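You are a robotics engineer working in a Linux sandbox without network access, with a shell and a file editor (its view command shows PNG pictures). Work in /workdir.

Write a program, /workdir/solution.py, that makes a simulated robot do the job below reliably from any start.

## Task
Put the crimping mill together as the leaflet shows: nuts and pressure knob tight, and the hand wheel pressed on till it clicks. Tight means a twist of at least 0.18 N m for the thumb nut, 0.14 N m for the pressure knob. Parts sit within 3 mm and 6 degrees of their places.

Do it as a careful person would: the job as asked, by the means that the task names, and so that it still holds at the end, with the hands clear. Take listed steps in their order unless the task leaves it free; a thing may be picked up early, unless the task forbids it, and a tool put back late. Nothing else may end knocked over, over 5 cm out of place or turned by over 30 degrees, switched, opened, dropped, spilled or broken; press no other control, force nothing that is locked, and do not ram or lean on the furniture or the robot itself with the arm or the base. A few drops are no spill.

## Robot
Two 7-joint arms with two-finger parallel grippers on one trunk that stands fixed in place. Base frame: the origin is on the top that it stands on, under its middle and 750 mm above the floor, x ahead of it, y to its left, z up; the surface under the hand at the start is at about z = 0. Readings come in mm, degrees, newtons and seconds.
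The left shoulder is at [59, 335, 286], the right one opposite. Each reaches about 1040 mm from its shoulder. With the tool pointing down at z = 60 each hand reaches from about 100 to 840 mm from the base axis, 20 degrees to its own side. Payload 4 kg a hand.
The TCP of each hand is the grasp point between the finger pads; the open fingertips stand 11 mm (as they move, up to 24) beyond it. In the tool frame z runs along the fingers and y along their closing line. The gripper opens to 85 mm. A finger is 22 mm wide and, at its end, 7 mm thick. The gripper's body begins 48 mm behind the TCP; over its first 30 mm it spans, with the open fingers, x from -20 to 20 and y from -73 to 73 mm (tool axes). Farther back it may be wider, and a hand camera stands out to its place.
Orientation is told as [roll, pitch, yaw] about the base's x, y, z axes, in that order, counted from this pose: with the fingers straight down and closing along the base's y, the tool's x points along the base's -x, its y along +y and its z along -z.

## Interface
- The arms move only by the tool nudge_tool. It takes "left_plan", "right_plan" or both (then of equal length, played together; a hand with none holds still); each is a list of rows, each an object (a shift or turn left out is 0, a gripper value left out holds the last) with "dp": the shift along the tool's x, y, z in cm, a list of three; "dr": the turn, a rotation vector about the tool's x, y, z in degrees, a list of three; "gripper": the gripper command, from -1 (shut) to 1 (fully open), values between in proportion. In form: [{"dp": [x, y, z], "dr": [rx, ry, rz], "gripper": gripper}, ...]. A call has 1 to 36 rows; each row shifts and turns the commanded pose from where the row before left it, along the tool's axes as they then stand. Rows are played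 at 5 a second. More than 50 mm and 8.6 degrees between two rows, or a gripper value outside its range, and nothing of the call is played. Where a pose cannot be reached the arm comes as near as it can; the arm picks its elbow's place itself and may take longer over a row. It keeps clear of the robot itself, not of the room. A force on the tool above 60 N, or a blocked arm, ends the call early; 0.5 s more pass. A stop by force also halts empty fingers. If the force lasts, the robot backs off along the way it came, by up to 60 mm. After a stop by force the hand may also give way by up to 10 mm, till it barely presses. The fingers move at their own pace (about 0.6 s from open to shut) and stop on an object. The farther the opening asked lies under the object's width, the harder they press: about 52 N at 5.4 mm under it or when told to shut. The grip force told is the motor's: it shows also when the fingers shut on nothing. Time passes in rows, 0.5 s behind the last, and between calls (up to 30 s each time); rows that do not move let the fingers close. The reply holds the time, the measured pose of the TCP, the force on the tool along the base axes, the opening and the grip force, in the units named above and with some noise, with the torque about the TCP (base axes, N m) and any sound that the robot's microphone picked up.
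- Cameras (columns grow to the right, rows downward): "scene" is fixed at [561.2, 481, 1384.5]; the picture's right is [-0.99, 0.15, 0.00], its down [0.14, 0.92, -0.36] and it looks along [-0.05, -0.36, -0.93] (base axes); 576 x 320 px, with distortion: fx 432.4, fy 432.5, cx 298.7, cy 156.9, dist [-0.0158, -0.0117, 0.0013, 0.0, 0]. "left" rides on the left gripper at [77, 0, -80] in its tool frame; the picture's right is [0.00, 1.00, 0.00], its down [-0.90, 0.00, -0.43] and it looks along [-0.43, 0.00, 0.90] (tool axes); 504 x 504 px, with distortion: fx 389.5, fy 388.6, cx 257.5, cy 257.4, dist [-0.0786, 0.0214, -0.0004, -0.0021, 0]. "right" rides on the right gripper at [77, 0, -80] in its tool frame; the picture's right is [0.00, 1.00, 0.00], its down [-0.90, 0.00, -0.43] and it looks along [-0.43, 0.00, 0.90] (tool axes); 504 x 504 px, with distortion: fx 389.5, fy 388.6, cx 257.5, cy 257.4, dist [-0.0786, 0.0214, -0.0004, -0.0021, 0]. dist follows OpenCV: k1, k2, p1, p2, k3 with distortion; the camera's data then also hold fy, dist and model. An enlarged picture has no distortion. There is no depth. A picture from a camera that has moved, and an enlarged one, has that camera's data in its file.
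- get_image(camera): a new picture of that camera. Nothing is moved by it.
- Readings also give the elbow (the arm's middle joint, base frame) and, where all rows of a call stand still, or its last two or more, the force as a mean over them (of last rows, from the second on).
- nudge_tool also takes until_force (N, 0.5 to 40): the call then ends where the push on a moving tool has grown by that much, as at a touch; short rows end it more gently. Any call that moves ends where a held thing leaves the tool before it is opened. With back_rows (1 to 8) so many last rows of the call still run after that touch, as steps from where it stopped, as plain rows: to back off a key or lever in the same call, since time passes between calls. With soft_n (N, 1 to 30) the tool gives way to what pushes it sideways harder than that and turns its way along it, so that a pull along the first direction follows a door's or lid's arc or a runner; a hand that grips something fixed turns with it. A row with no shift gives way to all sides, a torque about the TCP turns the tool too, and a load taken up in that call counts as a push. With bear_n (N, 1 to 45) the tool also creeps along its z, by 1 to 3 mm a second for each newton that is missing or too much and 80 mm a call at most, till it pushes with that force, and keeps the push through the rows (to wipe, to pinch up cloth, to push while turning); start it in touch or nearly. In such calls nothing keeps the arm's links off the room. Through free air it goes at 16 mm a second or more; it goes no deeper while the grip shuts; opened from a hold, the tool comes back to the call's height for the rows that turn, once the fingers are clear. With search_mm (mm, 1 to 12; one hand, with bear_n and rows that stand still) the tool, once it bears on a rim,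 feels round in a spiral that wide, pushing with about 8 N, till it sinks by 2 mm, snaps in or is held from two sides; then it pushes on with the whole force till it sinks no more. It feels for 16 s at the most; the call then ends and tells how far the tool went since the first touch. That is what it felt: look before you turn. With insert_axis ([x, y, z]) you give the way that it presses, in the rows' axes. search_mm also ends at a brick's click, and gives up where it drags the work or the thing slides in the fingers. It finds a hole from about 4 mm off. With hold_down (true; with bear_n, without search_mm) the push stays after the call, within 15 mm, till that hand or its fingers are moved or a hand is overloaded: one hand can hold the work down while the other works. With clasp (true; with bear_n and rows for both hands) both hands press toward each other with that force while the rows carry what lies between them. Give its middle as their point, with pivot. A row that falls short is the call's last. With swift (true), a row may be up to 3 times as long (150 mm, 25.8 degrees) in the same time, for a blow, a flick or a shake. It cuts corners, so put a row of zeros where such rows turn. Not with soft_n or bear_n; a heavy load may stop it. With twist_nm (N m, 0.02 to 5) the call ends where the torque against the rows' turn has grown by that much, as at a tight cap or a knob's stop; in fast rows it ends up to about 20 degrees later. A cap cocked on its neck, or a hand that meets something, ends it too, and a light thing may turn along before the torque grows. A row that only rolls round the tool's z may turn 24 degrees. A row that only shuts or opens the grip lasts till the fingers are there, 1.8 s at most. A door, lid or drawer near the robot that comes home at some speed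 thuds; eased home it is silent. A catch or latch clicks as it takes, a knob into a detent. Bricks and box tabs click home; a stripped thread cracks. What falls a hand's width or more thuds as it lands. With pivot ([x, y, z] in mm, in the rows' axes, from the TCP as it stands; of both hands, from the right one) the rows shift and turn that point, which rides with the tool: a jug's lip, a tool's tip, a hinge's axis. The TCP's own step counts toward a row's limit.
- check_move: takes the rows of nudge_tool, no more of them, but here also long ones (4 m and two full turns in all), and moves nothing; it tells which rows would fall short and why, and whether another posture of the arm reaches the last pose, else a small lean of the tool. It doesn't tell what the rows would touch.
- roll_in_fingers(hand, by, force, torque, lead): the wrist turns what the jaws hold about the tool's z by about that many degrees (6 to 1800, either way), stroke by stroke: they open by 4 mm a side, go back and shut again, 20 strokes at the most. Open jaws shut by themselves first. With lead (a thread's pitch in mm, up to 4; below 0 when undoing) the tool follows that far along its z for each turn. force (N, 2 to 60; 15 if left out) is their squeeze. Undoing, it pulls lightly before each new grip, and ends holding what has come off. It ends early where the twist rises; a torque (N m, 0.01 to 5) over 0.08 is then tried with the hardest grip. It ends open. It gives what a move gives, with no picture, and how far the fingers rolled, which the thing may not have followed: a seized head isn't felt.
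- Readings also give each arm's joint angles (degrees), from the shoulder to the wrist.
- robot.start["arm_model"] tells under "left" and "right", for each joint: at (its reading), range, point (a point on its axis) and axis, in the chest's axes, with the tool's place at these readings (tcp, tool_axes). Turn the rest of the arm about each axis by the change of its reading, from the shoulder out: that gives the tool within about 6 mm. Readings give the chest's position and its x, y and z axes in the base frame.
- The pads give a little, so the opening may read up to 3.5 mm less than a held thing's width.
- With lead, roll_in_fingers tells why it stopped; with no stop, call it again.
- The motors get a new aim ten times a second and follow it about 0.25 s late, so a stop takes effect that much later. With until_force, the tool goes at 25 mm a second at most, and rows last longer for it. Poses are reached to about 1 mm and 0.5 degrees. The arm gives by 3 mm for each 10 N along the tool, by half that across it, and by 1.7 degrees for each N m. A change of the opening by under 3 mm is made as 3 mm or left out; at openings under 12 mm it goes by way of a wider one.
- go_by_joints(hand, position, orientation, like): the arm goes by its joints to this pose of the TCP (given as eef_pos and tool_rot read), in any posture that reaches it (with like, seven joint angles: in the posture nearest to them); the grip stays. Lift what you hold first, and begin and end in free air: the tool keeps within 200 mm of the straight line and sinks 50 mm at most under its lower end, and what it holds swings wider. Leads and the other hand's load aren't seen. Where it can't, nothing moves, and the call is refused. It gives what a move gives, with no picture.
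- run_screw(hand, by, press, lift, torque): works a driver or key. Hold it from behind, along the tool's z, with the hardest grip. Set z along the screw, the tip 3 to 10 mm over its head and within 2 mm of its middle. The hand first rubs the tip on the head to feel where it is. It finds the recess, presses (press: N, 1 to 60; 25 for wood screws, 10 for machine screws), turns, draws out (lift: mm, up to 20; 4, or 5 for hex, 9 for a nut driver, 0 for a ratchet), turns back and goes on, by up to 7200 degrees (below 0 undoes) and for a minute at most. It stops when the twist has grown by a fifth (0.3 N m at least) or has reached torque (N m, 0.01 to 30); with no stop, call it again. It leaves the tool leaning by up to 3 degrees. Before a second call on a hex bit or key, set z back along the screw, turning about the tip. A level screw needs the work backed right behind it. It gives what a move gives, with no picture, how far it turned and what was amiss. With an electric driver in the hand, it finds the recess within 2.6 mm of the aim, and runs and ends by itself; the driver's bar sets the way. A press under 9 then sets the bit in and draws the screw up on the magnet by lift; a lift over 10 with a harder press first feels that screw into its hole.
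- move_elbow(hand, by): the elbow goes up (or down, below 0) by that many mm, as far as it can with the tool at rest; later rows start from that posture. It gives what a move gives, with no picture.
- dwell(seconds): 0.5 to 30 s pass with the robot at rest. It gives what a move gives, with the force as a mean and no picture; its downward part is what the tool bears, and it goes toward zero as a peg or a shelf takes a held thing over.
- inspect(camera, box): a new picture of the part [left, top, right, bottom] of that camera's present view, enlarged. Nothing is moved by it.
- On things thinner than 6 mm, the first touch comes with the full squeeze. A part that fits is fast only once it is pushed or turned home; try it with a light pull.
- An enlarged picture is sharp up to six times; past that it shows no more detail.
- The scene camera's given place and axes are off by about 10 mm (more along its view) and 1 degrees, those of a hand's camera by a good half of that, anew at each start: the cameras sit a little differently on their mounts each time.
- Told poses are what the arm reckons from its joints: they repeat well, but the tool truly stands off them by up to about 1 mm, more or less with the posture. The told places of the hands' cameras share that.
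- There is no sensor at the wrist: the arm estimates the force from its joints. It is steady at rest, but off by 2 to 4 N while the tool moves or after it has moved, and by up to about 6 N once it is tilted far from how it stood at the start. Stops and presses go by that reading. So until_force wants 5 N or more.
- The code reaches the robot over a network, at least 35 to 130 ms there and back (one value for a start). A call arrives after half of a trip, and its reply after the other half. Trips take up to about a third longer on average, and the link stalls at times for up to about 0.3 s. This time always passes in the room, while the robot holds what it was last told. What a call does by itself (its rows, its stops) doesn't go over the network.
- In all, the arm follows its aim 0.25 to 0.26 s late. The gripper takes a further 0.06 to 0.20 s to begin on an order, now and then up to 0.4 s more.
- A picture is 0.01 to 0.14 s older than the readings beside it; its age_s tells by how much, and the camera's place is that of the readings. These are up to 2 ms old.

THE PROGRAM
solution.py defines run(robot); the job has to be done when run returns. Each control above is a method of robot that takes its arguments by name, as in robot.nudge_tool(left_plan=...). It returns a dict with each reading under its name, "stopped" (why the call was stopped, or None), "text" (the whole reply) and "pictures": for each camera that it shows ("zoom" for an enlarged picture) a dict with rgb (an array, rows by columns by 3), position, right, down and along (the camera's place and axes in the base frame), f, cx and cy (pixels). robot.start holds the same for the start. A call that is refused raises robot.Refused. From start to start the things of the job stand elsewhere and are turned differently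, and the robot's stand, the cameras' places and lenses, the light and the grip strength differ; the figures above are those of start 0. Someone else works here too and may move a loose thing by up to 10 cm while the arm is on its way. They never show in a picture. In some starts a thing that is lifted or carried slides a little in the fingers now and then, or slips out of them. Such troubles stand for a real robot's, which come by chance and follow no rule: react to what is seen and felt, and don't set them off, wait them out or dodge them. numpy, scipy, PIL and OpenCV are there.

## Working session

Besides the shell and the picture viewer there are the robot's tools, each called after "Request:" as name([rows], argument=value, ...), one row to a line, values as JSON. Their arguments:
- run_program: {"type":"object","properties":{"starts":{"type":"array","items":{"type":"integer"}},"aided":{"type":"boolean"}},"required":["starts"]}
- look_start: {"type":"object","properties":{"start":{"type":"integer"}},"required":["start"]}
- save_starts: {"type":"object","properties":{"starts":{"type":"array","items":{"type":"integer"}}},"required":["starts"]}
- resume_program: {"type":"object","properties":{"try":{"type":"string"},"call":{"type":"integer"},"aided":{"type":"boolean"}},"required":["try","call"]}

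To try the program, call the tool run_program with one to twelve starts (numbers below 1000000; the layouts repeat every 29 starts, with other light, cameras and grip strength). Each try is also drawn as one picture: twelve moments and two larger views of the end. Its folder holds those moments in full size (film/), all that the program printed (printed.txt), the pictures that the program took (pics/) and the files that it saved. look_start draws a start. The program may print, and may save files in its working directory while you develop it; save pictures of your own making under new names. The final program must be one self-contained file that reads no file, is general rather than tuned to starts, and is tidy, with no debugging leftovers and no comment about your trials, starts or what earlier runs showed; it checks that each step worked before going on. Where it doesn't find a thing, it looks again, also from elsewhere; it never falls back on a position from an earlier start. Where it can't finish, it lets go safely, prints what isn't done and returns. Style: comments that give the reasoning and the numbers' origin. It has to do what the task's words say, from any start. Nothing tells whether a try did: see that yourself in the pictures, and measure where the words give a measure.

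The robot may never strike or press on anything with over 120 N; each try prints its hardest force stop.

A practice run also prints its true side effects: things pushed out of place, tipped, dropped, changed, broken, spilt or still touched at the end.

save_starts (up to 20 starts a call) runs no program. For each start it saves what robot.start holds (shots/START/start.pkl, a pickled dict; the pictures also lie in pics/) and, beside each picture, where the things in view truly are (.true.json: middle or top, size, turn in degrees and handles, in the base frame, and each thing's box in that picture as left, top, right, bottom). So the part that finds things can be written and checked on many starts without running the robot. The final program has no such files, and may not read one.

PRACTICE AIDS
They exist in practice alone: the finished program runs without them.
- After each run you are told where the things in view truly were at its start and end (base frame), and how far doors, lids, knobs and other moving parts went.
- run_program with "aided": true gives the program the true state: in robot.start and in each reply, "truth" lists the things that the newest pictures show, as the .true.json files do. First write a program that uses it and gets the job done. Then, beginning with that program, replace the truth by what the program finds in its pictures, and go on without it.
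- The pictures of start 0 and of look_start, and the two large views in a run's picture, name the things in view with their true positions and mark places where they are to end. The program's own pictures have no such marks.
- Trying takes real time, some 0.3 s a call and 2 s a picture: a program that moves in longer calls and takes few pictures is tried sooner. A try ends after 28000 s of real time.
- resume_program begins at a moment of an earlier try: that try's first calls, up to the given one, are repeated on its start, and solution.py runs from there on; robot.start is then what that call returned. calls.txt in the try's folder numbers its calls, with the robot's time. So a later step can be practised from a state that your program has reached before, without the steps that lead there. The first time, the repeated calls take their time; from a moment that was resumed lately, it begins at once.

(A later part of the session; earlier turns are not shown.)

```bash
cd /workdir/dev; cat m0_geom.py m1_parts.py
```

```text
import contextlib
import copy
import functools
import itertools

import cv2
import numpy as np
from scipy.optimize import least_squares
from scipy.spatial import ConvexHull
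from scipy.spatial.transform import Rotation

# ---------------------------------------------------------------- poses (4x4, mm, degrees)
EX, EY, EZ = np.eye(3)


def turn(axis, degrees):
    """The pose that turns about an axis through the origin."""
    pose = np.eye(4)
    pose[:3, :3] = cv2.Rodrigues(unit(axis) * np.radians(degrees))[0]
    return pose


def shift(*xyz):
    pose = np.eye(4)
    pose[:3, 3] = np.ravel(xyz)
    return pose


def inverse(pose):
    back = np.eye(4)
    back[:3, :3] = pose[:3, :3].T
    back[:3, 3] = -pose[:3, :3].T @ pose[:3, 3]
    return back


def carry(pose, points):
    return np.asarray(points, float) @ pose[:3, :3].T + pose[:3, 3]


def unit(v):
    v = np.asarray(v, float)
    return v / (np.linalg.norm(v, axis=-1, keepdims=True) + 1e-12)


def small_move(twist):
    """The pose for six numbers: a shift in mm and a rotation vector in degrees."""
    pose = shift(twist[:3])
    pose[:3, :3] = Rotation.from_rotvec(np.radians(twist[3:])).as_matrix()
    return pose


def twist_of(pose):
    return np.r_[pose[:3, 3], Rotation.from_matrix(pose[:3, :3]).as_rotvec(degrees=True)]


def apart(a, b):
    """How far two poses lie apart: (mm, degrees)."""
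    twist = twist_of(inverse(a) @ b)
    return np.linalg.norm(twist[:3]), np.linalg.norm(twist[3:])


def apart_in_turn(pose, poses):
    """The angle between one pose and each of many."""
    trace = (pose[:3, :3] * poses[..., :3, :3]).sum((-1, -2))
    return np.degrees(np.arccos(np.clip((trace - 1) / 2, -1, 1)))


def angle_between(a, b):
    return np.degrees(np.arccos(np.clip(unit(a) @ unit(b), -1, 1)))


def heading(v):
    return np.degrees(np.arctan2(v[1], v[0]))


def wrap(degrees):
    return (degrees + 180) % 360 - 180


def swing(a, b):
    """The least turn that lays direction a on direction b."""
    axis = np.cross(unit(a), unit(b))
    if np.linalg.norm(axis) < 1e-9:
        axis = np.cross(a, EX if abs(unit(a)[0]) < 0.9 else EY)
    return turn(axis, angle_between(a, b))


def upright(side, up, origin=(0, 0, 0)):
    """The pose whose z is up and whose y lies as near to side as it can."""
    z = unit(up)
    x = unit(np.cross(side, z))
    pose = shift(origin)
    pose[:3, :3] = np.c_[x, np.cross(z, x), z]
    return pose


def turned_about(pose, rotation, point):
    return shift(point) @ rotation @ shift(-np.asarray(point)) @ pose


def levelled(pose):
    return upright(pose[:3, 1], EZ, pose[:3, 3])


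def information_about(axes, spread):
    """A spread (mm, degrees) that holds in these axes, given in a part's own, as an information matrix for the part."""
    back = axes[:3, :3].T
    lever = np.cross(np.eye(3), axes[:3, 3]).T * np.pi / 180
    change = np.block([[back, back @ lever], [np.zeros((3, 3)), back]])
    return change.T @ np.diag(1 / np.square(np.array(spread, float))) @ change


# ---------------------------------------------------------------- shapes
class Shape:
    """A thing as the program knows it: edges to match in pictures, and boxes and rods that hide and block."""

    def __init__(self, spacing=2.0, rough=0.2, backdrop=False):
        """spacing is that of the edge points, and rough how far the true edges stray from them (mm), as on a knurl.

        A backdrop is a thing in whose outline others are to be sought.
        """
        self.spacing, self.rough, self.backdrop = spacing, rough, backdrop
        self.points, self.tangents, self.sunk = np.zeros((0, 3)), np.zeros((0, 3)), np.zeros(0)
        self.boxes, self.rods, self.outlined = [], [], []

    def add_edge(self, points, tangents, sunk=0.0):
        """sunk is the depth of an edge that lies in a hollow which the boxes leave out."""
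        self.points, self.tangents = np.vstack([self.points, points]), np.vstack([self.tangents, tangents])
        self.sunk = np.r_[self.sunk, np.full(len(points), sunk)]

    def line(self, a, b, sunk=0.0):
        a, b = np.array(a, float), np.array(b, float)
        count = max(1, int(np.linalg.norm(b - a) / self.spacing))
        at = (np.arange(count)[:, None] + 0.5) / count
        self.add_edge(a + (b - a) * at, np.tile(unit(b - a), (count, 1)), sunk)

    def rectangle(self, x0, x1, y0, y1, z, sunk=0.0):
        corners = [(x0, y0, z), (x1, y0, z), (x1, y1, z), (x0, y1, z)]
        for a, b in zip(corners, corners[1:] + corners[:1]):
            self.line(a, b, sunk)

    def slot(self, x, y, z, half_width, half_length, chamfer):
        """A slot along y in a top face: the outer and the inner edge of its chamfer."""
        for wider in (0, chamfer):
            self.rectangle(x - half_width - wider, x + half_width + wider, y - half_length - wider,
                           y + half_length + wider, z - chamfer + wider, chamfer - wider)

    def arc(self, centre, axis, radius, first=0, last=360, least=4):
        """Part of a circle round a coordinate axis (0, 1 or 2); angles count from the next axis."""
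        u, v = np.eye(3)[(axis + 1) % 3], np.eye(3)[(axis + 2) % 3]
        count = max(least, int(np.radians(last - first) * radius / self.spacing))
        at = np.radians(first + (last - first) * (np.arange(count)[:, None] + 0.5) / count)
        self.add_edge(centre + radius * (np.cos(at) * u + np.sin(at) * v), np.cos(at) * v - np.sin(at) * u)

    def box(self, x0, x1, y0, y1, z0, z1, edges=True):
        low, high = np.minimum((x0, y0, z0), (x1, y1, z1)), np.maximum((x0, y0, z0), (x1, y1, z1))
        self.boxes.append((shift((low + high) / 2), (high - low) / 2))
        if edges:
            self.rectangle(x0, x1, y0, y1, z0)
            self.rectangle(x0, x1, y0, y1, z1)
            for x, y in itertools.product((x0, x1), (y0, y1)):
                self.line((x, y, z0), (x, y, z1))

    def rod(self, centre, axis, first, last, radius, rims=(1, 1), outline=True):
        """A cylinder along a coordinate axis, from centre + first to centre + last."""
        along = np.eye(3)[axis]
        entry = (shift(centre + along * (first + last) / 2) @ swing(EZ, along), radius, abs(last - first) / 2)
        self.rods.append(entry)
        if outline:
            self.outlined.append(entry)
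        for end, wanted in zip((first, last), rims):
            if wanted:
                self.arc(centre + along * end, axis, radius)

    def include(self, other, pose):
        """Adds another shape, which stands at this pose."""
        self.add_edge(carry(pose, other.points), other.tangents @ pose[:3, :3].T, other.sunk)
        for mine, its in ((self.boxes, other.boxes), (self.rods, other.rods), (self.outlined, other.outlined)):
            mine += [(pose @ place, *sizes) for place, *sizes in its]

    def edges_from(self, eye):
        """The edge points that this eye sees and their tangents, with the outlines that the rods have from there."""
        points, tangents = [self.points], [self.tangents]
        for pose, radius, half in self.outlined:
            local = carry(inverse(pose), eye)
            reach = np.hypot(*local[:2])
            if reach > 1.5 * radius:
                count = max(2, int(2 * half / self.spacing))
                z = ((np.arange(count) + 0.5) / count * 2 - 1) * half
                for side in (-1, 1):
                    at = np.arctan2(local[1], local[0]) + side * np.arccos(radius / reach)
                    touch = np.tile((radius * np.cos(at), radius * np.sin(at)), (count, 1))
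                    points.append(carry(pose, np.c_[touch, z]))
                    tangents.append(np.tile(pose[:3, 2], (count, 1)))
        points, tangents = np.vstack(points), np.vstack(tangents)
        probes = points.copy()
        probes[:len(self.sunk), 2] += self.sunk
        seen = (self.entry(eye, probes, -0.15) >= 1) & (np.abs((unit(points - eye) * tangents).sum(1)) < 0.97)
        return points[seen], tangents[seen]

    def entry(self, eye, points, margin):
        """Where the ray from the eye (0) through each point (1) enters the shape, grown by the margin; inf for a miss."""
        first = np.full(len(points), np.inf)
        with np.errstate(divide="ignore", invalid="ignore"):
            for pose, half in self.boxes:
                start, ray = (eye - pose[:3, 3]) @ pose[:3, :3], (points - eye) @ pose[:3, :3]
                t0, t1 = (-half - margin - start) / ray, (half + margin - start) / ray
                enter, leave = np.minimum(t0, t1).max(1), np.maximum(t0, t1).min(1)
                first = np.where((enter < leave) & (leave > 0) & (enter < first), enter, first)
            for pose, radius, half in self.rods:
                start, ray = (eye - pose[:3, 3]) @ pose[:3, :3], (points - eye) @ pose[:3, :3]
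                a, b = (ray[:, :2] ** 2).sum(1), ray[:, :2] @ start[:2]
                root = np.sqrt(b * b - a * (start[:2] @ start[:2] - (radius + margin) ** 2))
                t0, t1 = (-half - margin - start[2]) / ray[:, 2], (half + margin - start[2]) / ray[:, 2]
                enter = np.maximum((-b - root) / a, np.minimum(t0, t1))
                leave = np.minimum((-b + root) / a, np.maximum(t0, t1))
                first = np.where((enter < leave) & (leave > 0) & (enter < first), enter, first)
        return first

    def sketch(self, eye):
        """A thinned-out look from the eye's side: 100 edge points, their tangents, and 60 points on the faces."""
        return self.sketch_from(tuple(np.rint(unit(eye - self.middle) * 8)))

    @functools.cache
    def sketch_from(self, direction):
        eye = self.middle + 20 * self.radius * unit(direction)
        points, tangents = self.edges_from(eye)
        # Edges of a rare direction get more than their share, else any long line would match a long part.
        axes = np.abs(tangents).argmax(1)
        shares = np.cumsum(np.bincount(axes)[axes] ** -0.5)
        some = np.searchsorted(shares, (np.arange(100) + 0.5) / 100 * shares[-1])
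        faces = self.skin[self.entry(eye, self.skin, -0.15) >= 1]
        return points[some], tangents[some], faces[np.linspace(0, len(faces) - 1, 60).astype(int)]

    def skin(self):
        """Points all over the surface, 4 mm apart, and wider apart on what is bulky."""
        def spread(half, step):
            return np.linspace(-half, half, int(np.ceil(2 * half / step)) + 1)

        points = []
        for pose, half in self.boxes:
            step = max(4.0, half.max() / 12)
            grid = np.stack(np.meshgrid(*[spread(h, step) for h in half]), -1).reshape(-1, 3)
            points.append(carry(pose, grid[np.isclose(np.abs(grid), half).any(1)]))
        for pose, radius, half in self.rods:
            step = max(4.0, radius / 4)
            rings = [(radius, z) for z in spread(half, step)]
            rings += [(r, z) for r in np.arange(radius - step, 0, -step) for z in (-half, half)]
            for r, z in rings:
                at = spread(np.pi, step / max(r, 2 * step))
                points.append(carry(pose, np.c_[r * np.cos(at), r * np.sin(at), np.full(len(at), z)]))
        return np.vstack(points)

    def corners(self):
        """For each box and rod, the points that span it."""
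        cube, at = np.array(list(itertools.product((-1, 1), repeat=3))), np.radians(np.arange(0, 720, 30))
        drum = np.c_[np.cos(at), np.sin(at), np.repeat((-1, 1), 12)]
        return ([carry(pose, cube * half) for pose, half in self.boxes]
                + [carry(pose, drum * (radius, radius, half)) for pose, radius, half in self.rods])

    def middle(self):
        return (self.skin.min(0) + self.skin.max(0)) / 2

    def radius(self):
        return np.linalg.norm(self.skin - self.middle, axis=1).max()


# ---------------------------------------------------------------- the kit
# All sizes were measured on the parts with the hand cameras. A part's own axes are those that it has in the
# finished mill: x along the rollers toward the hand wheel, y from the feed table to the delivery table, z up.
ORIGIN = np.zeros(3)
SIDES = (-1, 1)
BASE_TOP, SILL_TOP, TABLE_TOP, POST_TOP, STUD_TOP = 14.0, 22.0, 47.0, 90.0, 110.6
TRAY_HALF, TRAY_FLOOR = (133, 153), 5.0
STUDS = ((60, -20), (-60, 20))
LEAFLET_LEAN, TALLEST = 60.0, 270.0     # the leaflet is the tallest thing; till it is found, the hands stay above that


def frame_shape():
    shape = Shape(2.37)
    shape.box(-75, 75, -80, 80, 2, BASE_TOP)
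    for sx, sy in itertools.product(SIDES, SIDES):
        shape.slot(36 * sx, 52 * sy, BASE_TOP, 2.25, 17.3, 1.2)
        # A post, with a chamfer of 1.5 x 2 mm on the three sides that lead a bearing in.
        x0, x1, y0, y1, neck = 54 * sx, 66 * sx, 10.4 * sy, 30 * sy, POST_TOP - 2
        shape.box(x0, x1, y0, y1, BASE_TOP, neck, edges=False)
        shape.box(x0 + 1.5 * sx, x1 - 1.5 * sx, y0 + 1.5 * sy, y1, BASE_TOP, POST_TOP, edges=False)
        shape.rectangle(x0 + 1.5 * sx, x1 - 1.5 * sx, y0 + 1.5 * sy, y1, POST_TOP)
        shape.line((x0, y0, neck), (x1, y0, neck))
        for x in (x0, x1):
            shape.line((x, y0, SILL_TOP), (x, y0, neck))
            shape.line((x, y1, BASE_TOP), (x, y1, neck))
            shape.line((x, y0, neck), (x, y1, neck))
    for x, y in STUDS:
        shape.box(x - 6, x + 6, -10.4, 10.4, BASE_TOP, SILL_TOP, edges=False)
        for face in (x - 6, x + 6):
            shape.line((face, -10.4, SILL_TOP), (face, 10.4, SILL_TOP))
        shape.rod(np.array([x, y, 0]), 2, POST_TOP, STUD_TOP - 1, 3, rims=(0, 0))
        shape.arc(np.array([x, y, STUD_TOP]), 2, 2.3, least=10)
    return shape


def table_shape(slotted):
    shape = Shape(2.37)
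    shape.box(-48, 48, -25, 25, 35, 41)
    for sx in SIDES:
        shape.box(34 * sx, 38 * sx, -17, 17, 0, 35)
        if slotted:
            shape.slot(24 * sx, -3, 41, 1.7, 10.3, 1.0)
    return shape


def guide_shape():
    shape = Shape(1.13)
    shape.box(-4, 4, -19, 19, -3.7, 10)
    shape.box(-1.5, 1.5, -10.1, 10.1, -10, -3.7)
    return shape


def bearing_shape(height, notches):
    """An H seen from above, whose grooves take the posts; notches tells the ends (-1, 1) that take a shaft."""
    shape = Shape(1.13)
    thick, wide, core, groove, notch, top = 9.4, 14.0, 10.0, 6.4, 4.25, height / 2
    for sy in SIDES:
        shape.box(-thick, thick, sy * notch, sy * core, -top, top, edges=False)
        for sx in SIDES:
            shape.box(sx * groove, sx * thick, sy * core, sy * wide, 1.5 - top, top - 1.5, edges=False)
            shape.box(sx * (groove + 1.2), sx * thick, sy * core, sy * wide, -top, top, edges=False)
            shape.line((sx * thick, sy * wide, -top), (sx * thick, sy * wide, top))
            shape.line((sx * groove, sy * wide, 1 - top), (sx * groove, sy * wide, top - 1))
            for sz in SIDES:
                shape.line((sx * thick, sy * notch * (sz in notches), sz * top), (sx * thick, sy * wide, sz * top))
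                shape.line((sx * thick, sy * wide, sz * top), (sx * (groove + 1), sy * wide, sz * top))
                shape.line((sx * groove, sy * core, sz * (top - 1)), (sx * groove, sy * wide, sz * (top - 1)))
        for sz in SIDES:
            shape.line((-groove, sy * core, sz * top), (groove, sy * core, sz * top))
            if sz in notches:
                shape.line((-thick, sy * notch, sz * top), (thick, sy * notch, sz * top))
    shape.box(-thick, thick, -notch, notch, notch * (-1 in notches) - top, top - notch * (1 in notches), edges=False)
    for sz, sx in itertools.product(notches, SIDES):
        shape.arc(np.array([sx * thick, 0, sz * top]), 0, notch, *((200, 340) if sz > 0 else (20, 160)))
    return shape


def roller_shape(driven):
    """The fluted drum, and at -x the gear; the tips of the teeth make its outline, their flanks its rims."""
    shape = Shape(1.87, rough=0.3)
    shape.rod(ORIGIN, 0, -48.5, 48.5, 13.95, rims=(0, 0))
    shape.rod(ORIGIN, 0, -49.1, 49.1, 12.7, outline=False)
    shape.rod(ORIGIN, 0, -72, -49.1, 4, rims=(0, 0))
    shape.rod(ORIGIN, 0, -80.7, -72.1, 14.8, rims=(0, 0))
    for x in (-80.9, -71.9):
        shape.arc(x * EX, 0, 14)
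    shape.rod(ORIGIN, 0, -83, -80.7, 4, rims=(1, 0))
    if driven:
        shape.rod(ORIGIN, 0, 49.1, 73, 4, rims=(0, 0))
        shape.rod(ORIGIN, 0, 73, 80, 7.5)
        shape.rod(ORIGIN, 0, 80, 91, 4, rims=(0, 1))
    else:
        shape.rod(ORIGIN, 0, 49.1, 69, 4, rims=(0, 1))
    return shape


def bar_shape():
    shape = Shape(2.37)
    shape.box(-66.6, 66.6, -9.6, 9.6, -3.9, 3.9)
    for sx in SIDES:
        shape.box(66.6 * sx, 70.6 * sx, -13.8, 13.8, -3.9, 3.9)
    return shape


def yoke_shape():
    shape = Shape(2.37)
    shape.box(-70, 70, -28, 28, -4, 4)
    for (x, y), radius in zip(STUDS + ((0, 0),), (3.75, 3.75, 4.3)):
        for z in (-4, 4):
            shape.arc(np.array([x, y, z]), 2, radius, least=16)
    return shape


def nut_shape():
    shape = Shape(1.13, rough=0.35)
    shape.rod(ORIGIN, 2, 5.8, 14.3, 12.8, rims=(1, 0))
    shape.rod(ORIGIN, 2, 0, 5.8, 7, rims=(1, 0))
    shape.arc(15 * EZ, 2, 12.1)
    for z in (0, 15):
        shape.arc(z * EZ, 2, 3.2)
    return shape


def knob_shape():
    shape = Shape(1.13, rough=0.65)
    shape.rod(ORIGIN, 2, 21.9, 33.9, 16.8, rims=(1, 0))
    shape.rod(ORIGIN, 2, 0, 21.9, 4, rims=(1, 0))
    shape.arc(34.9 * EZ, 2, 16.0)
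    return shape


def wheel_shape():
    shape = Shape(1.13, rough=0.55)
    shape.rod(ORIGIN, 0, -6, 6, 22.8)
    shape.arc(6 * EX, 0, 4.24)
    shape.arc(-6 * EX, 0, 5.3)
    shape.rod(15 * EZ, 0, 6, 22, 4.6, rims=(0, 1))
    return shape


def tray_shape(fixtures):
    """A tray of 266 x 306 mm with its wooden fixtures (x, y, half sizes, top)."""
    shape = Shape(5.0, rough=0.8, backdrop=True)
    shape.box(-133, 133, -153, 153, 0, 5, edges=False)
    for side in SIDES:
        shape.box(128 * side, 133 * side, -153, 153, 0, 10, edges=False)
        shape.box(-133, 133, 148 * side, 153 * side, 0, 10, edges=False)
        shape.line((133 * side, -135, 10), (133 * side, 135, 10))
        shape.line((-115, 153 * side, 10), (115, 153 * side, 10))
    for x, y, half_x, half_y, top in fixtures:
        shape.box(x - half_x, x + half_x, y - half_y, y + half_y, 5, top, edges=False)
        shape.rectangle(x - half_x, x + half_x, y - half_y, y + half_y, top)
    return shape


def leaflet_shape():
    """The board of 420 x 302 mm that leans back, from the middle of its foot; with the grid printed on it."""
    shape, lean = Shape(6.0), turn(EX, LEAFLET_LEAN)
    shape.boxes.append((lean @ shift(0, 152.5, -3), np.array([210, 152.5, 2.5])))
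    for u in (-210, 210, *(80.7 * (np.arange(6) - 2.5))):
        shape.line(carry(lean, (u, 10, 0)), carry(lean, (u, 272.5, 0)))
    for v in (3, 305, *(10 + 87.5 * np.arange(4))):
        shape.line(carry(lean, (-200, v, 0)), carry(lean, (200, v, 0)))
    return shape


def stand_shape():
    """What of the robot itself stands on the table: the mast in its middle and the feet of the arms."""
    shape = Shape()
    shape.rod(ORIGIN, 2, 0, 330, 55, rims=(0, 0), outline=False)
    for side in SIDES:
        shape.rod(np.array([60, 330 * side, 0]), 2, 0, 330, 50, rims=(0, 0), outline=False)
    return shape


class Faces:
    """Two opposite faces to grip, width apart along the axis across, and the patch of them that the pads should cover.

    enough is the part of the patch (mm^2) that makes a sure grip; fits tells whether the fingers are then out of
    the way at the part's seat. axes has its origin in the patch's middle and its y across.
    """

    def __init__(self, across, width, centre, half, enough, fits=True):
        self.width, self.enough, self.fits = width, enough, fits
        self.axes = upright(across, EX if across[2] else EZ, centre)
        steps = [np.arange(0.25 - h, h, 0.5) if h else np.zeros(1) for h in half]
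        self.patch = centre + np.stack(np.meshgrid(*steps), -1).reshape(-1, 3)

    def turned(self, pose):
        other = copy.copy(self)
        other.axes, other.patch = pose @ self.axes, carry(pose, self.patch)
        return other

    def hold(self, grip):
        """How sure the grip is (0 to 1) with the tool at this pose in the part's axes."""
        x, _, z = carry(inverse(grip), self.patch).T
        return min(1.0, 0.25 * np.count_nonzero((np.abs(x) < 11) & (z < finger_tip(self.width) - 0.5)) / self.enough)


HALF_TURN = [np.eye(4), turn(EZ, 180)]
ANY_WAY_UP = HALF_TURN + [turn(EX, 180), turn(EY, 180)]


def all_round(axis):
    return [turn(axis, degrees) for degrees in range(0, 360, 15)]


class Kind:
    """A kind of part.

    twins are the turns that leave it the same, round the axis (0 or 2) that it is round about, if any.
    It comes to its seat from the side that way points to, begins to engage entry mm before the seat, and may be
    let go up to drop mm above it, guided as it is there. The last tight mm are pressed, or screwed where there is
    a thread (its pitch in mm, the twist to give in N m). stored are its poses on the trays' wooden fixtures.
    Over the span of x that black gives, it is black instead of its colour.
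    """

    def __init__(self, name, shape, colour, twins, faces=(), seats=(), entry=0.0, drop=0.0, round_about=None, way=EZ,
                 stored=(), black=(0, 0), tight=0.0, thread=None):
        self.name, self.shape, self.colour, self.twins, self.way, self.stored = name, shape, colour, twins, way, list(stored)
        self.seats, self.entry, self.drop, self.round_about = seats, entry, drop, round_about
        self.tight, self.thread = tight, thread
        self.faces = list(faces) if round_about is None else [f.turned(t) for f in faces for t in twins[:12]]
        self.middle, self.radius, self.black = shape.middle, shape.radius, black

    def patches(self, eye):
        """Points that this eye (own axes) should see in each colour, drawn in so that none falls on the background."""
        faces = self.shape.sketch(eye)[2]
        black = (faces[:, 0] > self.black[0]) & (faces[:, 0] < self.black[1])
        groups = [(self.colour, faces[~black])] + [("black", faces[black])] * int(black.sum() > 1)
        return [(colour, 0.8 * points + 0.2 * points.mean(0)) for colour, points in groups]

    def laid(self, rotation, height=0.0):
        """The pose with this rotation that has the middle over the origin and the lowest point at this height."""
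        return shift(*-carry(rotation, self.middle)[:2], height - carry(rotation, self.shape.skin)[:, 2].min()) @ rotation

    def rests(self):
        """The ways that the part can lie on a level top, upright first: on each face of its hull that holds it."""
        planes, weight, rests = ConvexHull(self.shape.skin).equations, self.shape.skin.mean(0), []
        for plane in planes[np.argsort(planes[:, 2])]:
            down, height = plane[:3], -plane @ (*weight, 1)
            # Nothing stays on end with its weight more than 40 mm up.
            if height < 40 and (planes @ (*(weight + height * down), 1)).max() < 0.3 and all(
                    angle_between(twin[:3, :3] @ down, -rest[2, :3]) > 14 for rest in rests for twin in self.twins):
                rests.append(self.laid(swing(down, -EZ)))
        return rests

    def tilt(self, pose):
        """By how many degrees a part at this pose lies off the way up that it has in the mill."""
        return min(angle_between((pose @ twin)[:3, 2], EZ) for twin in self.twins)

    def period(self, rest):
        """By how many degrees a part that lies so has to be turned about the vertical to look the same."""
        if self.round_about == 2 and abs(rest[2, 2]) > 0.99:
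            return 1
        return 360 if self.unlike(rest, turn(EZ, 180) @ rest) else 180

    def unlike(self, a, b):
        """Whether two poses differ by more than a fit makes good, or the part's symmetry."""
        if np.linalg.norm(carry(a, self.middle) - carry(b, self.middle)) > max(4.0, 0.15 * self.radius):
            return True
        return apart_in_turn(a, b @ np.array(self.twins)).min() > 14


def table_kind(name, colour, slotted, y):
    return Kind(name, table_shape(slotted), colour, HALF_TURN[:2 - slotted], [Faces(EY, 50, (0, 0, 38), (9, 0, 3), 100)],
                [shift(0, y, TABLE_TOP - 41)], entry=BASE_TOP + 41 - TABLE_TOP, drop=1.0)


def bearing_kind(name, colour, height, notches, bottom, drop):
    faces = [Faces(EX, 18.8, ORIGIN, (0, 9, height / 2), 190),
             Faces(EY, 28, ORIGIN, (9, 0, height / 2), 190, fits=False),
             Faces(EZ, height, ORIGIN, (9, 9, 0), 190, fits=False)]
    # It has 0.4 mm of play on the posts and is kept to the outer end of that, since the rollers end 0.6 mm from it.
    return Kind(name, bearing_shape(height, notches), colour, ANY_WAY_UP if len(notches) == 2 else HALF_TURN, faces,
                [shift(x, 0, bottom + height / 2) for x in (-60.3, 60.3)], entry=POST_TOP - bottom, drop=drop)


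def roller_kind(name, colour, driven, height):
    return Kind(name, roller_shape(driven), colour, all_round(EX), [Faces(EY, 27.5, ORIGIN, (9, 0, 2), 72)],
                [shift(0, 0, height)], entry=POST_TOP + 4 - height, drop=10.0, round_about=0,
                stored=[shift(0, 0, 25)], black=(-81.5, -71.5))


FRAME = Kind("frame", frame_shape(), "crimson", HALF_TURN)
FEED = table_kind("feed table", "pale", True, -52)
DELIVERY = table_kind("delivery table", "teal", False, 52)
GUIDE = Kind("paper guide", guide_shape(), "red", HALF_TURN,
             [Faces(EX, 8, (0, 0, 3.5), (0, 9, 6.5), 190), Faces(EY, 38, (0, 0, 3.5), (4, 0, 6.5), 150)],
             [shift(x, -55, TABLE_TOP + 3.7) for x in (-24, 24)], entry=6.3, drop=1.0)
LOW = bearing_kind("low bearing", "brass", 12.3, (1,), SILL_TOP, 24.0)
LOWER = roller_kind("lower roller", "steel", True, 34.05)
MIDDLE = bearing_kind("middle bearing", "pale", 27.3, (-1, 1), 34.3, 3.0)
UPPER = roller_kind("upper roller", "blue", False, 61.35)
TOP = bearing_kind("top bearing", "black", 18.0, (-1,), 61.6, 7.0)
BAR = Kind("pressure bar", bar_shape(), "steel", ANY_WAY_UP, [Faces(EY, 19.2, ORIGIN, (9, 0, 4), 130)],
           [shift(0, 0, 83.6)], entry=10.4, drop=2.0, stored=[shift(0, 0, 18)])
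YOKE = Kind("yoke", yoke_shape(), "crimson", HALF_TURN, [Faces(EY, 56, ORIGIN, (9, 0, 4), 130)],
            [shift(0, 0, 94)], entry=STUD_TOP - POST_TOP, drop=2.0, stored=[shift(0, 0, 18)])
# Nuts (M6) and knob (M8) get twice the twist that is asked for, since the wrist reads it only to 0.12 N m.
NUT = Kind("thumb nut", nut_shape(), "brass", all_round(EZ), [Faces(EY, 25.6, (0, 0, 10.4), (3, 0, 4.5), 50)],
           [shift(x, y, 98) for x, y in STUDS], entry=STUD_TOP - 98, round_about=2, tight=5.7, thread=(1.0, 0.38))
KNOB = Kind("pressure knob", knob_shape(), "black", all_round(EZ), [Faces(EY, 33.6, (0, 0, 28.4), (3, 0, 6), 66)],
            [shift(0, 0, 88.2)], entry=9.8, round_about=2, stored=[shift(0, 0, 8.6)], tight=5.6, thread=(1.25, 0.31))
WHEEL = Kind("hand wheel", wheel_shape(), "pale", all_round(EX), [Faces(EY, 45.6, ORIGIN, (6, 0, 3), 72)],
             [shift(85, 0, 34.05)], entry=12.0, round_about=0, way=EX,
             stored=[shift(0, 0, 30) @ crank for crank in all_round(EX)[::2]], black=(9, 23), tight=2.0)
# The leaflet's steps 2 to 13, in its order.
PARTS = (FEED, DELIVERY, GUIDE, LOW, LOWER, MIDDLE, UPPER, TOP, BAR, YOKE, NUT, KNOB, WHEEL)

ROLLER_TRAY = Kind("roller tray", tray_shape([(-101, -71, 12, 50, 13)] + [
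    (x, y, 3, 15, 28) for x in (-48, 72) for y in (46, 114)]), "grey", HALF_TURN[:1])
YOKE_TRAY = Kind("yoke tray", tray_shape([(-85, 75, 3, 70, 14), (-5, 75, 3, 70, 14), (85, 25, 15, 15, 19),
                                          (75, 100, 14, 22, 16)]), "grey", HALF_TURN[:1])
BARE_TRAY = Kind("tray", tray_shape([]), "grey", HALF_TURN)
STAND = Kind("robot's stand", stand_shape(), "pale", HALF_TURN[:1])
LEAFLET = Kind("leaflet", leaflet_shape(), "pale", HALF_TURN[:1])


class Thing:
    """One thing in the room; seat is its pose in the frame's axes once it has been fitted there."""

    def __init__(self, kind, pose):
        self.kind, self.pose, self.seat = kind, pose, None
        self.set_down = False       # whether a hand has laid it where it is

    @property
    def middle(self):
        return carry(self.pose, self.kind.middle)


def finger_tip(opening):
    """How far the tips stand beyond the TCP: 11 mm when open and 24 mm when shut, on links of 57.5 mm."""
    return 11.5 + np.sqrt(57.5 ** 2 - (37 - (85 - opening) / 2) ** 2) - 44


@functools.cache
def hand_shape(opening, whole=True):
    """The gripper at this opening (whole mm) in the tool's axes; whole adds what its camera can't see."""
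    shape, inner, tip = Shape(), opening / 2, finger_tip(opening)
    for side in SIDES:
        shape.box(-11, 11, side * inner, side * (inner + 7), tip - 37.5, tip, edges=False)
        shape.box(-7.5, 7.5, side * inner, side * (inner + 13.5), tip - 38, tip - 7, edges=False)
        shape.box(-14, 14, side * (inner + 2), side * (inner + 35), tip - 65, tip - 37, edges=False)
        shape.box(-19.5, 19.5, side * min(inner + 2, 13), side * (inner + 13), -60, tip - 39, edges=False)
    shape.box(-20, 20, -73, 73, -95, -48, edges=False)
    if whole:
        shape.box(64, 100, -16, 16, -115, -74, edges=False)
        shape.box(-57, -32, -25, 25, -123, -79, edges=False)
        shape.rod(ORIGIN, 2, -170, -90, 45, rims=(0, 0), outline=False)
        shape.rod(ORIGIN, 2, -360, -170, 68, rims=(0, 0), outline=False)
    return shape
```

```bash
cd /workdir/dev; cat m2_fit.py m4_plan.py
```

```text
# ---------------------------------------------------------------- matching shapes to pictures
class View:
    """An undistorted picture, the pose of its camera (x right, y down, z along) and what blocks its sight."""

    def __init__(self, rgb, focal, centre, camera, blockers=()):
        self.rgb, self.focal, self.centre = rgb, focal, np.array(centre, float)
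        self.camera, self.blockers = camera, list(blockers)
        self.size = np.array(rgb.shape[1::-1])
        # The root lifts the edges within black parts to the strength of those within pale ones.
        self.levels = [cv2.GaussianBlur(16 * np.sqrt(rgb.astype(np.float32) + 10), (0, 0), 0.9)]

    def white(self):
        """The colour of the table: that of the brighter ones among the pixels that have little colour."""
        pixels = self.rgb[::4, ::4].reshape(-1, 3).astype(np.float32)
        order = np.argsort(pixels.min(1) - 0.5 * np.ptp(pixels, axis=1))
        return np.median(pixels[order[-len(order) // 5:]], axis=0) + 1

    def level(self, n):
        while len(self.levels) <= n:
            self.levels.append(cv2.GaussianBlur(self.levels[-1], (0, 0), 0.8 * 2 ** (len(self.levels) - 1) * 1.7))
        return self.levels[n]

    def project(self, points):
        local = carry(inverse(self.camera), points)
        return self.focal * local[..., :2] / np.maximum(local[..., 2:], 1.0) + self.centre

    def ray(self, pixels):
        pixels = np.asarray(pixels, float)
        local = np.concatenate([(pixels - self.centre) / self.focal, np.ones(pixels.shape[:-1] + (1,))], -1)
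        return local @ self.camera[:3, :3].T

    def on_plane(self, pixels, height):
        ray, eye = self.ray(pixels), self.camera[:3, 3]
        return eye + ray * (height - eye[2]) / np.minimum(ray[..., 2:], -1e-3)

    def scale_at(self, point):
        """Pixels for each mm at this point."""
        return self.focal / max(carry(inverse(self.camera), point)[2], 1.0)

    def shows(self, points, others=(), border=4):
        pixels = self.project(points)
        seen = ((pixels > border) & (pixels < self.size - border)).all(1)
        for shape, pose in [*self.blockers, *others]:
            back = inverse(pose)
            seen[seen] = shape.entry(carry(back, self.camera[:3, 3]), carry(back, points[seen]), 0.4) >= 1
        return seen

    def uncovered(self, others):
        """A mask that is 0 where the hand or one of the others shows."""
        mask = np.ones(self.rgb.shape[:2], np.uint8)
        for shape, pose in [*self.blockers, *others]:
            for corners in shape.corners * (not shape.backdrop):
                cv2.fillConvexPoly(mask, cv2.convexHull(np.rint(self.project(carry(pose, corners))).astype(np.int32)), 0)
        return mask

    def edges_of(self, shape, pose, others=()):
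        """The shape's edge points that this view shows (own axes) and the edges' normals in the picture."""
        points, tangents = shape.edges_from(carry(inverse(pose), self.camera[:3, 3]))
        seen = self.shows(carry(pose, points), others)
        points, tangents = points[seen], tangents[seen]
        along = unit(self.project(carry(pose, points + 0.1 * tangents)) - self.project(carry(pose, points)))
        return points, np.c_[-along[:, 1], along[:, 0]]

    def steps_across(self, pixels, normals, reach):
        """The four strongest steps in colour within reach px across each edge point: (offsets, strengths)."""
        level = int(np.clip(np.log2(reach / 6), 0, 3))
        stride, count = 2.0 ** level, int(np.ceil(reach / 2 ** level)) + 2
        offsets = np.arange(-count, count + 1) * stride
        line = pixels[:, None] + offsets[None, :, None] * normals[:, None]
        along = np.c_[normals[:, 1], -normals[:, 0]][:, None] * stride
        profile = sum(cv2.remap(self.level(level), (line + k * along).astype(np.float32), None, cv2.INTER_LINEAR,
                                borderMode=cv2.BORDER_REPLICATE) for k in (-1.5, 0, 1.5)) / 3
        slope = np.linalg.norm(profile[:, 2:] - profile[:, :-2], axis=2) / 2
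        before, here, after = slope[:, :-2], slope[:, 1:-1], slope[:, 2:]
        strength = np.where((here >= before) & (here > after), here, 0)
        place = offsets[2:-2] + stride * np.clip((after - before) / (2 * (2 * here - before - after) + 1e-6), -1, 1)
        best = np.argsort(-strength, axis=1)[:, :4]
        return np.take_along_axis(place, best, 1), np.take_along_axis(strength, best, 1)


FAINT, PLAIN = 1.2, 6.0     # slopes of the lifted picture: what grain gives, and what a plain edge gives at least


class Fit:
    """A pose that was matched; support is the share of the edges in view that lie on a step in colour.

    In it, edges count less than by their number where many run the same way.
    """

    def __init__(self, pose, support=0.0, count=0, information=None):
        self.pose, self.support, self.count, self.information = pose, support, count, information


def fit_edges(shape, pose, views, reach, spread, others=(), expected=None):
    """Moves the shape till its edges lie on the pictures' edges, from within reach mm.

    spread is how far the pose may well lie from the expected one: mm and degrees, in that pose's axes,
    or a 6 x 6 information matrix. A seventh unknown lets the shape swell or shrink by some 0.2 mm, as rounded
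    edges and glare make it seem to; else that would pass for a change of its distance.
    """
    expected = pose if expected is None else expected
    prior = np.eye(7) / 0.2 ** 2
    prior[:6, :6] = spread if np.ndim(spread) == 2 else np.diag(1 / np.square(np.array(spread, float)))
    scales = [view.scale_at(pose[:3, 3]) for view in views]
    reaches = [reach]
    while reaches[-1] > max(3 / max(scales), 2.5 * shape.rough):
        reaches.append(reaches[-1] / 2)
    swell = 0.0
    for reach in reaches + reaches[-1:]:
        found = []
        for view, scale in zip(views, scales):
            points, normals = view.edges_of(shape, pose, others)
            if len(points):
                outward = (points - shape.middle) / shape.radius
                pixels, window = view.project(carry(pose, points + swell * outward)), max(reach * scale, 2.5)
                found.append((view, points, outward, normals, pixels, window, *view.steps_across(pixels, normals, window)))
        if not found:
            return Fit(pose)
        for _ in range(3):
            information, pull, agreeing, shares = np.zeros((7, 7)), np.zeros(7), [], []
            for view, points, outward, normals, pixels, window, places, strengths in found:
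                to_camera = inverse(view.camera) @ pose
                local = carry(to_camera, points + swell * outward)
                now = view.focal * local[:, :2] / local[:, 2:] + view.centre
                misses = places - ((now - pixels) * normals).sum(1)[:, None]
                # Steps beyond the plain strength count a little more, so that an outline wins over its shadow.
                sure = np.clip((strengths - FAINT) / (PLAIN - FAINT), 0, 1)
                liking = sure * np.maximum(strengths / PLAIN, 1) ** 0.3 * np.exp(-2 * (misses / window) ** 2)
                pick = np.arange(len(points)), liking.argmax(1)
                miss = misses[pick]
                weight = sure[pick] / (1 + (miss / (0.3 * window)) ** 2) ** 2
                # Neighbouring points share their errors, so each counts as if it were 0.5 windows off.
                weight /= (0.5 * window) ** 2
                push = np.c_[normals, -(normals * local[:, :2]).sum(1) / local[:, 2]] * view.focal / local[:, 2:]
                push = push @ to_camera[:3, :3]
                slopes = np.c_[push, np.cross(points, push) * np.pi / 180, (push * outward).sum(1)]
                information += slopes.T @ (slopes * weight[:, None])
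                pull += slopes.T @ (weight * miss)
                allowed = max(1.2, shape.rough * view.focal / local[:, 2].mean())
                agreeing.append((np.sqrt(sure) * (np.abs(misses) < allowed)).max(1))
                ways = np.rint(np.arctan2(*normals.T) * 6 / np.pi).astype(int) % 6
                shares.append(np.maximum(np.bincount(ways)[ways], 12) ** -0.5)
            step = np.linalg.solve(information + prior, pull - prior @ np.r_[twist_of(inverse(expected) @ pose), swell])
            pose, swell = pose @ small_move(step[:6]), swell + step[6]
    agreeing = np.concatenate(agreeing)
    return Fit(pose, np.average(agreeing, weights=np.concatenate(shares)), len(agreeing), information[:6, :6])


def settle(shape, pose, views, reach, spread, others=(), expected=None, enough=0.8):
    """fit_edges, begun again from beside its result while that helps, since edges side by side pass for one another."""
    expected = pose if expected is None else expected
    best = fit_edges(shape, pose, views, reach, spread, others, expected)
    while best.support < enough:
        tries = [fit_edges(shape, best.pose @ shift(0.75 * reach * side * axis), views, reach, spread, others, expected)
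                 for axis in np.eye(3) for side in SIDES]
        better = max(tries, key=lambda fit: fit.support)
        if better.support < best.support + 0.02:
            break
        best = better
    return best


# ---------------------------------------------------------------- planning grips
class Relief:
    """The height of all that stands on the table, in cells of 1 mm."""

    CORNER, SIZE = np.array([-200, -950]), np.array([1400, 1900])

    def __init__(self, things, ground):
        heights = np.full(self.SIZE, ground, np.float32)
        for thing in things:
            (x, y), patch = relief_patch(thing.kind.shape, tuple(thing.pose.round(4).ravel()))
            part = heights[x:x + patch.shape[0], y:y + patch.shape[1]]
            np.maximum(part, patch, out=part)
        self.grown = {0: heights}

    @classmethod
    def cells(cls, points):
        return np.clip(np.rint(points[..., :2]).astype(int) - cls.CORNER, 0, cls.SIZE - 1)

    def heights(self, points, room=0):
        """The greatest height within room mm of each point."""
        if room not in self.grown:
            self.grown[room] = cv2.dilate(self.grown[0], cv2.getStructuringElement(cv2.MORPH_ELLIPSE, (2 * room + 1,) * 2))
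        return self.grown[room][tuple(self.cells(points).T)]

    def lift(self, points, room=0):
        """How far the points have to rise to be clear of everything within room mm; below 0 where they are."""
        return float((self.heights(points, room) - points[:, 2]).max())


@functools.lru_cache(64)
def relief_patch(shape, pose):
    """The heights of a shape at a pose (16 numbers), found by rays from far above, and the first cell of them."""
    pose, far = np.reshape(pose, (4, 4)), 1e6
    cells = Relief.cells(carry(pose, shape.skin))
    low, high = np.maximum(cells.min(0) - 2, 0), np.minimum(cells.max(0) + 3, Relief.SIZE)
    x, y = np.mgrid[low[0]:high[0], low[1]:high[1]]
    feet, back = np.c_[np.c_[x.ravel(), y.ravel()] + Relief.CORNER, np.zeros(x.size)], inverse(pose)
    entry = shape.entry(carry(back, (*pose[:2, 3], far)), carry(back, feet), 0.0)
    return low, (far * (1 - entry)).reshape(x.shape).astype(np.float32)


APPROACH_SLACK, RELEASE_SLACK = 9, 4    # by how much the fingers stand wider than the part, before and after the grip
TIP_GAP = 0.8                           # between the finger tips and what lies under them
STEEPEST = 56                           # degrees of tilt; beyond, the gripper's body comes down on the table
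LEAST_HOLD = 0.2


@functools.cache
def finger_sweep(width, slack):
    """Points all over the hand, both shut on this width and opened by the slack."""
    return np.vstack([hand_shape(round(width + slack)).skin, hand_shape(round(width), False).skin])


def drawn_back(tool, relief, points, spare=0.0):
    """The tool's pose, slid up between its pads till the points are clear but for spare mm; None if they never are."""
    up = unit(EZ - tool[2, 1] * tool[:3, 1])
    for _ in range(3):
        lift = relief.lift(carry(tool, points)) + TIP_GAP - spare
        if lift < 0.05:
            return tool
        tool = shift(up * lift / up[2]) @ tool
    return None


def cramped(tool, relief, points):
    """A cost for what stands within 4 mm beside the hand."""
    return min(1.5, 0.3 * max(0.0, relief.lift(carry(tool, points), 4)))


def grips_on(kind, pose, relief):
    """All grips on a part that lies at this pose: (faces, the tool's pose in the part's axes, cost)."""
    grips = []
    for faces in kind.faces:
        if abs((pose @ faces.axes)[2, 1]) > 0.65:
            continue
        points = finger_sweep(faces.width, APPROACH_SLACK)
        for angle, flip in itertools.product(range(0, 360, 5), (0, 180)):
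            grip = faces.axes @ turn(EY, angle) @ turn(EZ, flip)
            tilt = tilt_of(pose @ grip)
            if tilt > STEEPEST:
                continue
            bite = carry(inverse(grip), faces.patch)[:, 2].max() + 2.5
            tool = drawn_back(pose @ grip @ shift(0, 0, bite - finger_tip(faces.width)), relief, points)
            if tool is not None and faces.hold(inverse(pose) @ tool) >= LEAST_HOLD:
                grips.append((faces, inverse(pose) @ tool, 0.03 * tilt + cramped(tool, relief, points)))
    return grips


class Plan:
    """How a part is moved: by which hand and grip, to which pose, and how far short of that it is let go.

    seat is that pose in the frame's axes, or None if the part is only set down to be taken afresh.
    """

    def __init__(self, hand, faces, grip, target, seat, drop, cost):
        self.hand, self.faces, self.grip, self.target = hand, faces, grip, target
        self.seat, self.drop, self.cost = seat, drop, cost


def plans_for(kind, pose, grips, targets, hands, relief):
    """Yields ways to bring a part from its pose to one of the targets (pose, seat), roughly the cheapest first.

    hands holds what each hand costs in itself.
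    """
    if not grips or not targets:
        return
    seated = targets[0][1] is not None
    held = np.array([grip for _, grip, _ in grips])
    taken, placed = pose @ held, np.array([target for target, _ in targets])[None] @ held[:, None]
    lean = tilt_of(placed)
    fits = np.array([faces.fits or not seated for faces, _, _ in grips])[:, None]
    common = np.array([cost + 4 * (1 - faces.hold(grip)) for faces, grip, cost in grips])[:, None]
    common = np.where(fits & (lean < STEEPEST), common + 0.05 * lean, np.inf)
    above = shift(0, 0, 20 + kind.entry * seated)
    threaded = seated and kind.thread is not None
    costs = np.array([common + extra + 2 * (threaded and ~hand.can_screw(placed))
                      + 0.002 * apart_in_turn(hand.pose, taken)[:, None]
                      + np.maximum(hand.strain(taken), hand.strain(shift(0, 0, 50) @ taken))[:, None]
                      + np.maximum(hand.strain(placed), hand.strain(above @ placed)) for hand, extra in hands.items()])
    for index in np.argsort(costs, axis=None):
        if not np.isfinite(costs.flat[index]):
            return
        h, g, t = np.unravel_index(index, costs.shape)
        (faces, grip, _), (target, seat) = grips[g], targets[t]
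        points, allowed = finger_sweep(faces.width, RELEASE_SLACK), kind.drop * seated
        tool = drawn_back(target @ grip, relief, points, allowed)
        if tool is None:
            continue
        shallower = inverse(target) @ tool
        hold = faces.hold(shallower)
        if hold < LEAST_HOLD or relief.lift(carry(pose @ shallower, finger_sweep(faces.width, APPROACH_SLACK))) > 0:
            continue
        drop = float(np.clip(relief.lift(carry(tool, points)) + TIP_GAP, 0, allowed))
        more = 4 * (faces.hold(grip) - hold) + 0.03 * drop + cramped(shift(0, 0, drop) @ tool, relief, points) * (not seated)
        yield costs.flat[index], Plan(list(hands)[h], faces, shallower, target, seat, drop, costs.flat[index] + more)


def cheapest(plans):
    """The best of plans that come with a rising lower bound of their cost; None if there is none."""
    best = None
    for bound, plan in plans:
        if best and bound >= best.cost:
            break
        if not best or plan.cost < best.cost:
            best = plan
    return best
```

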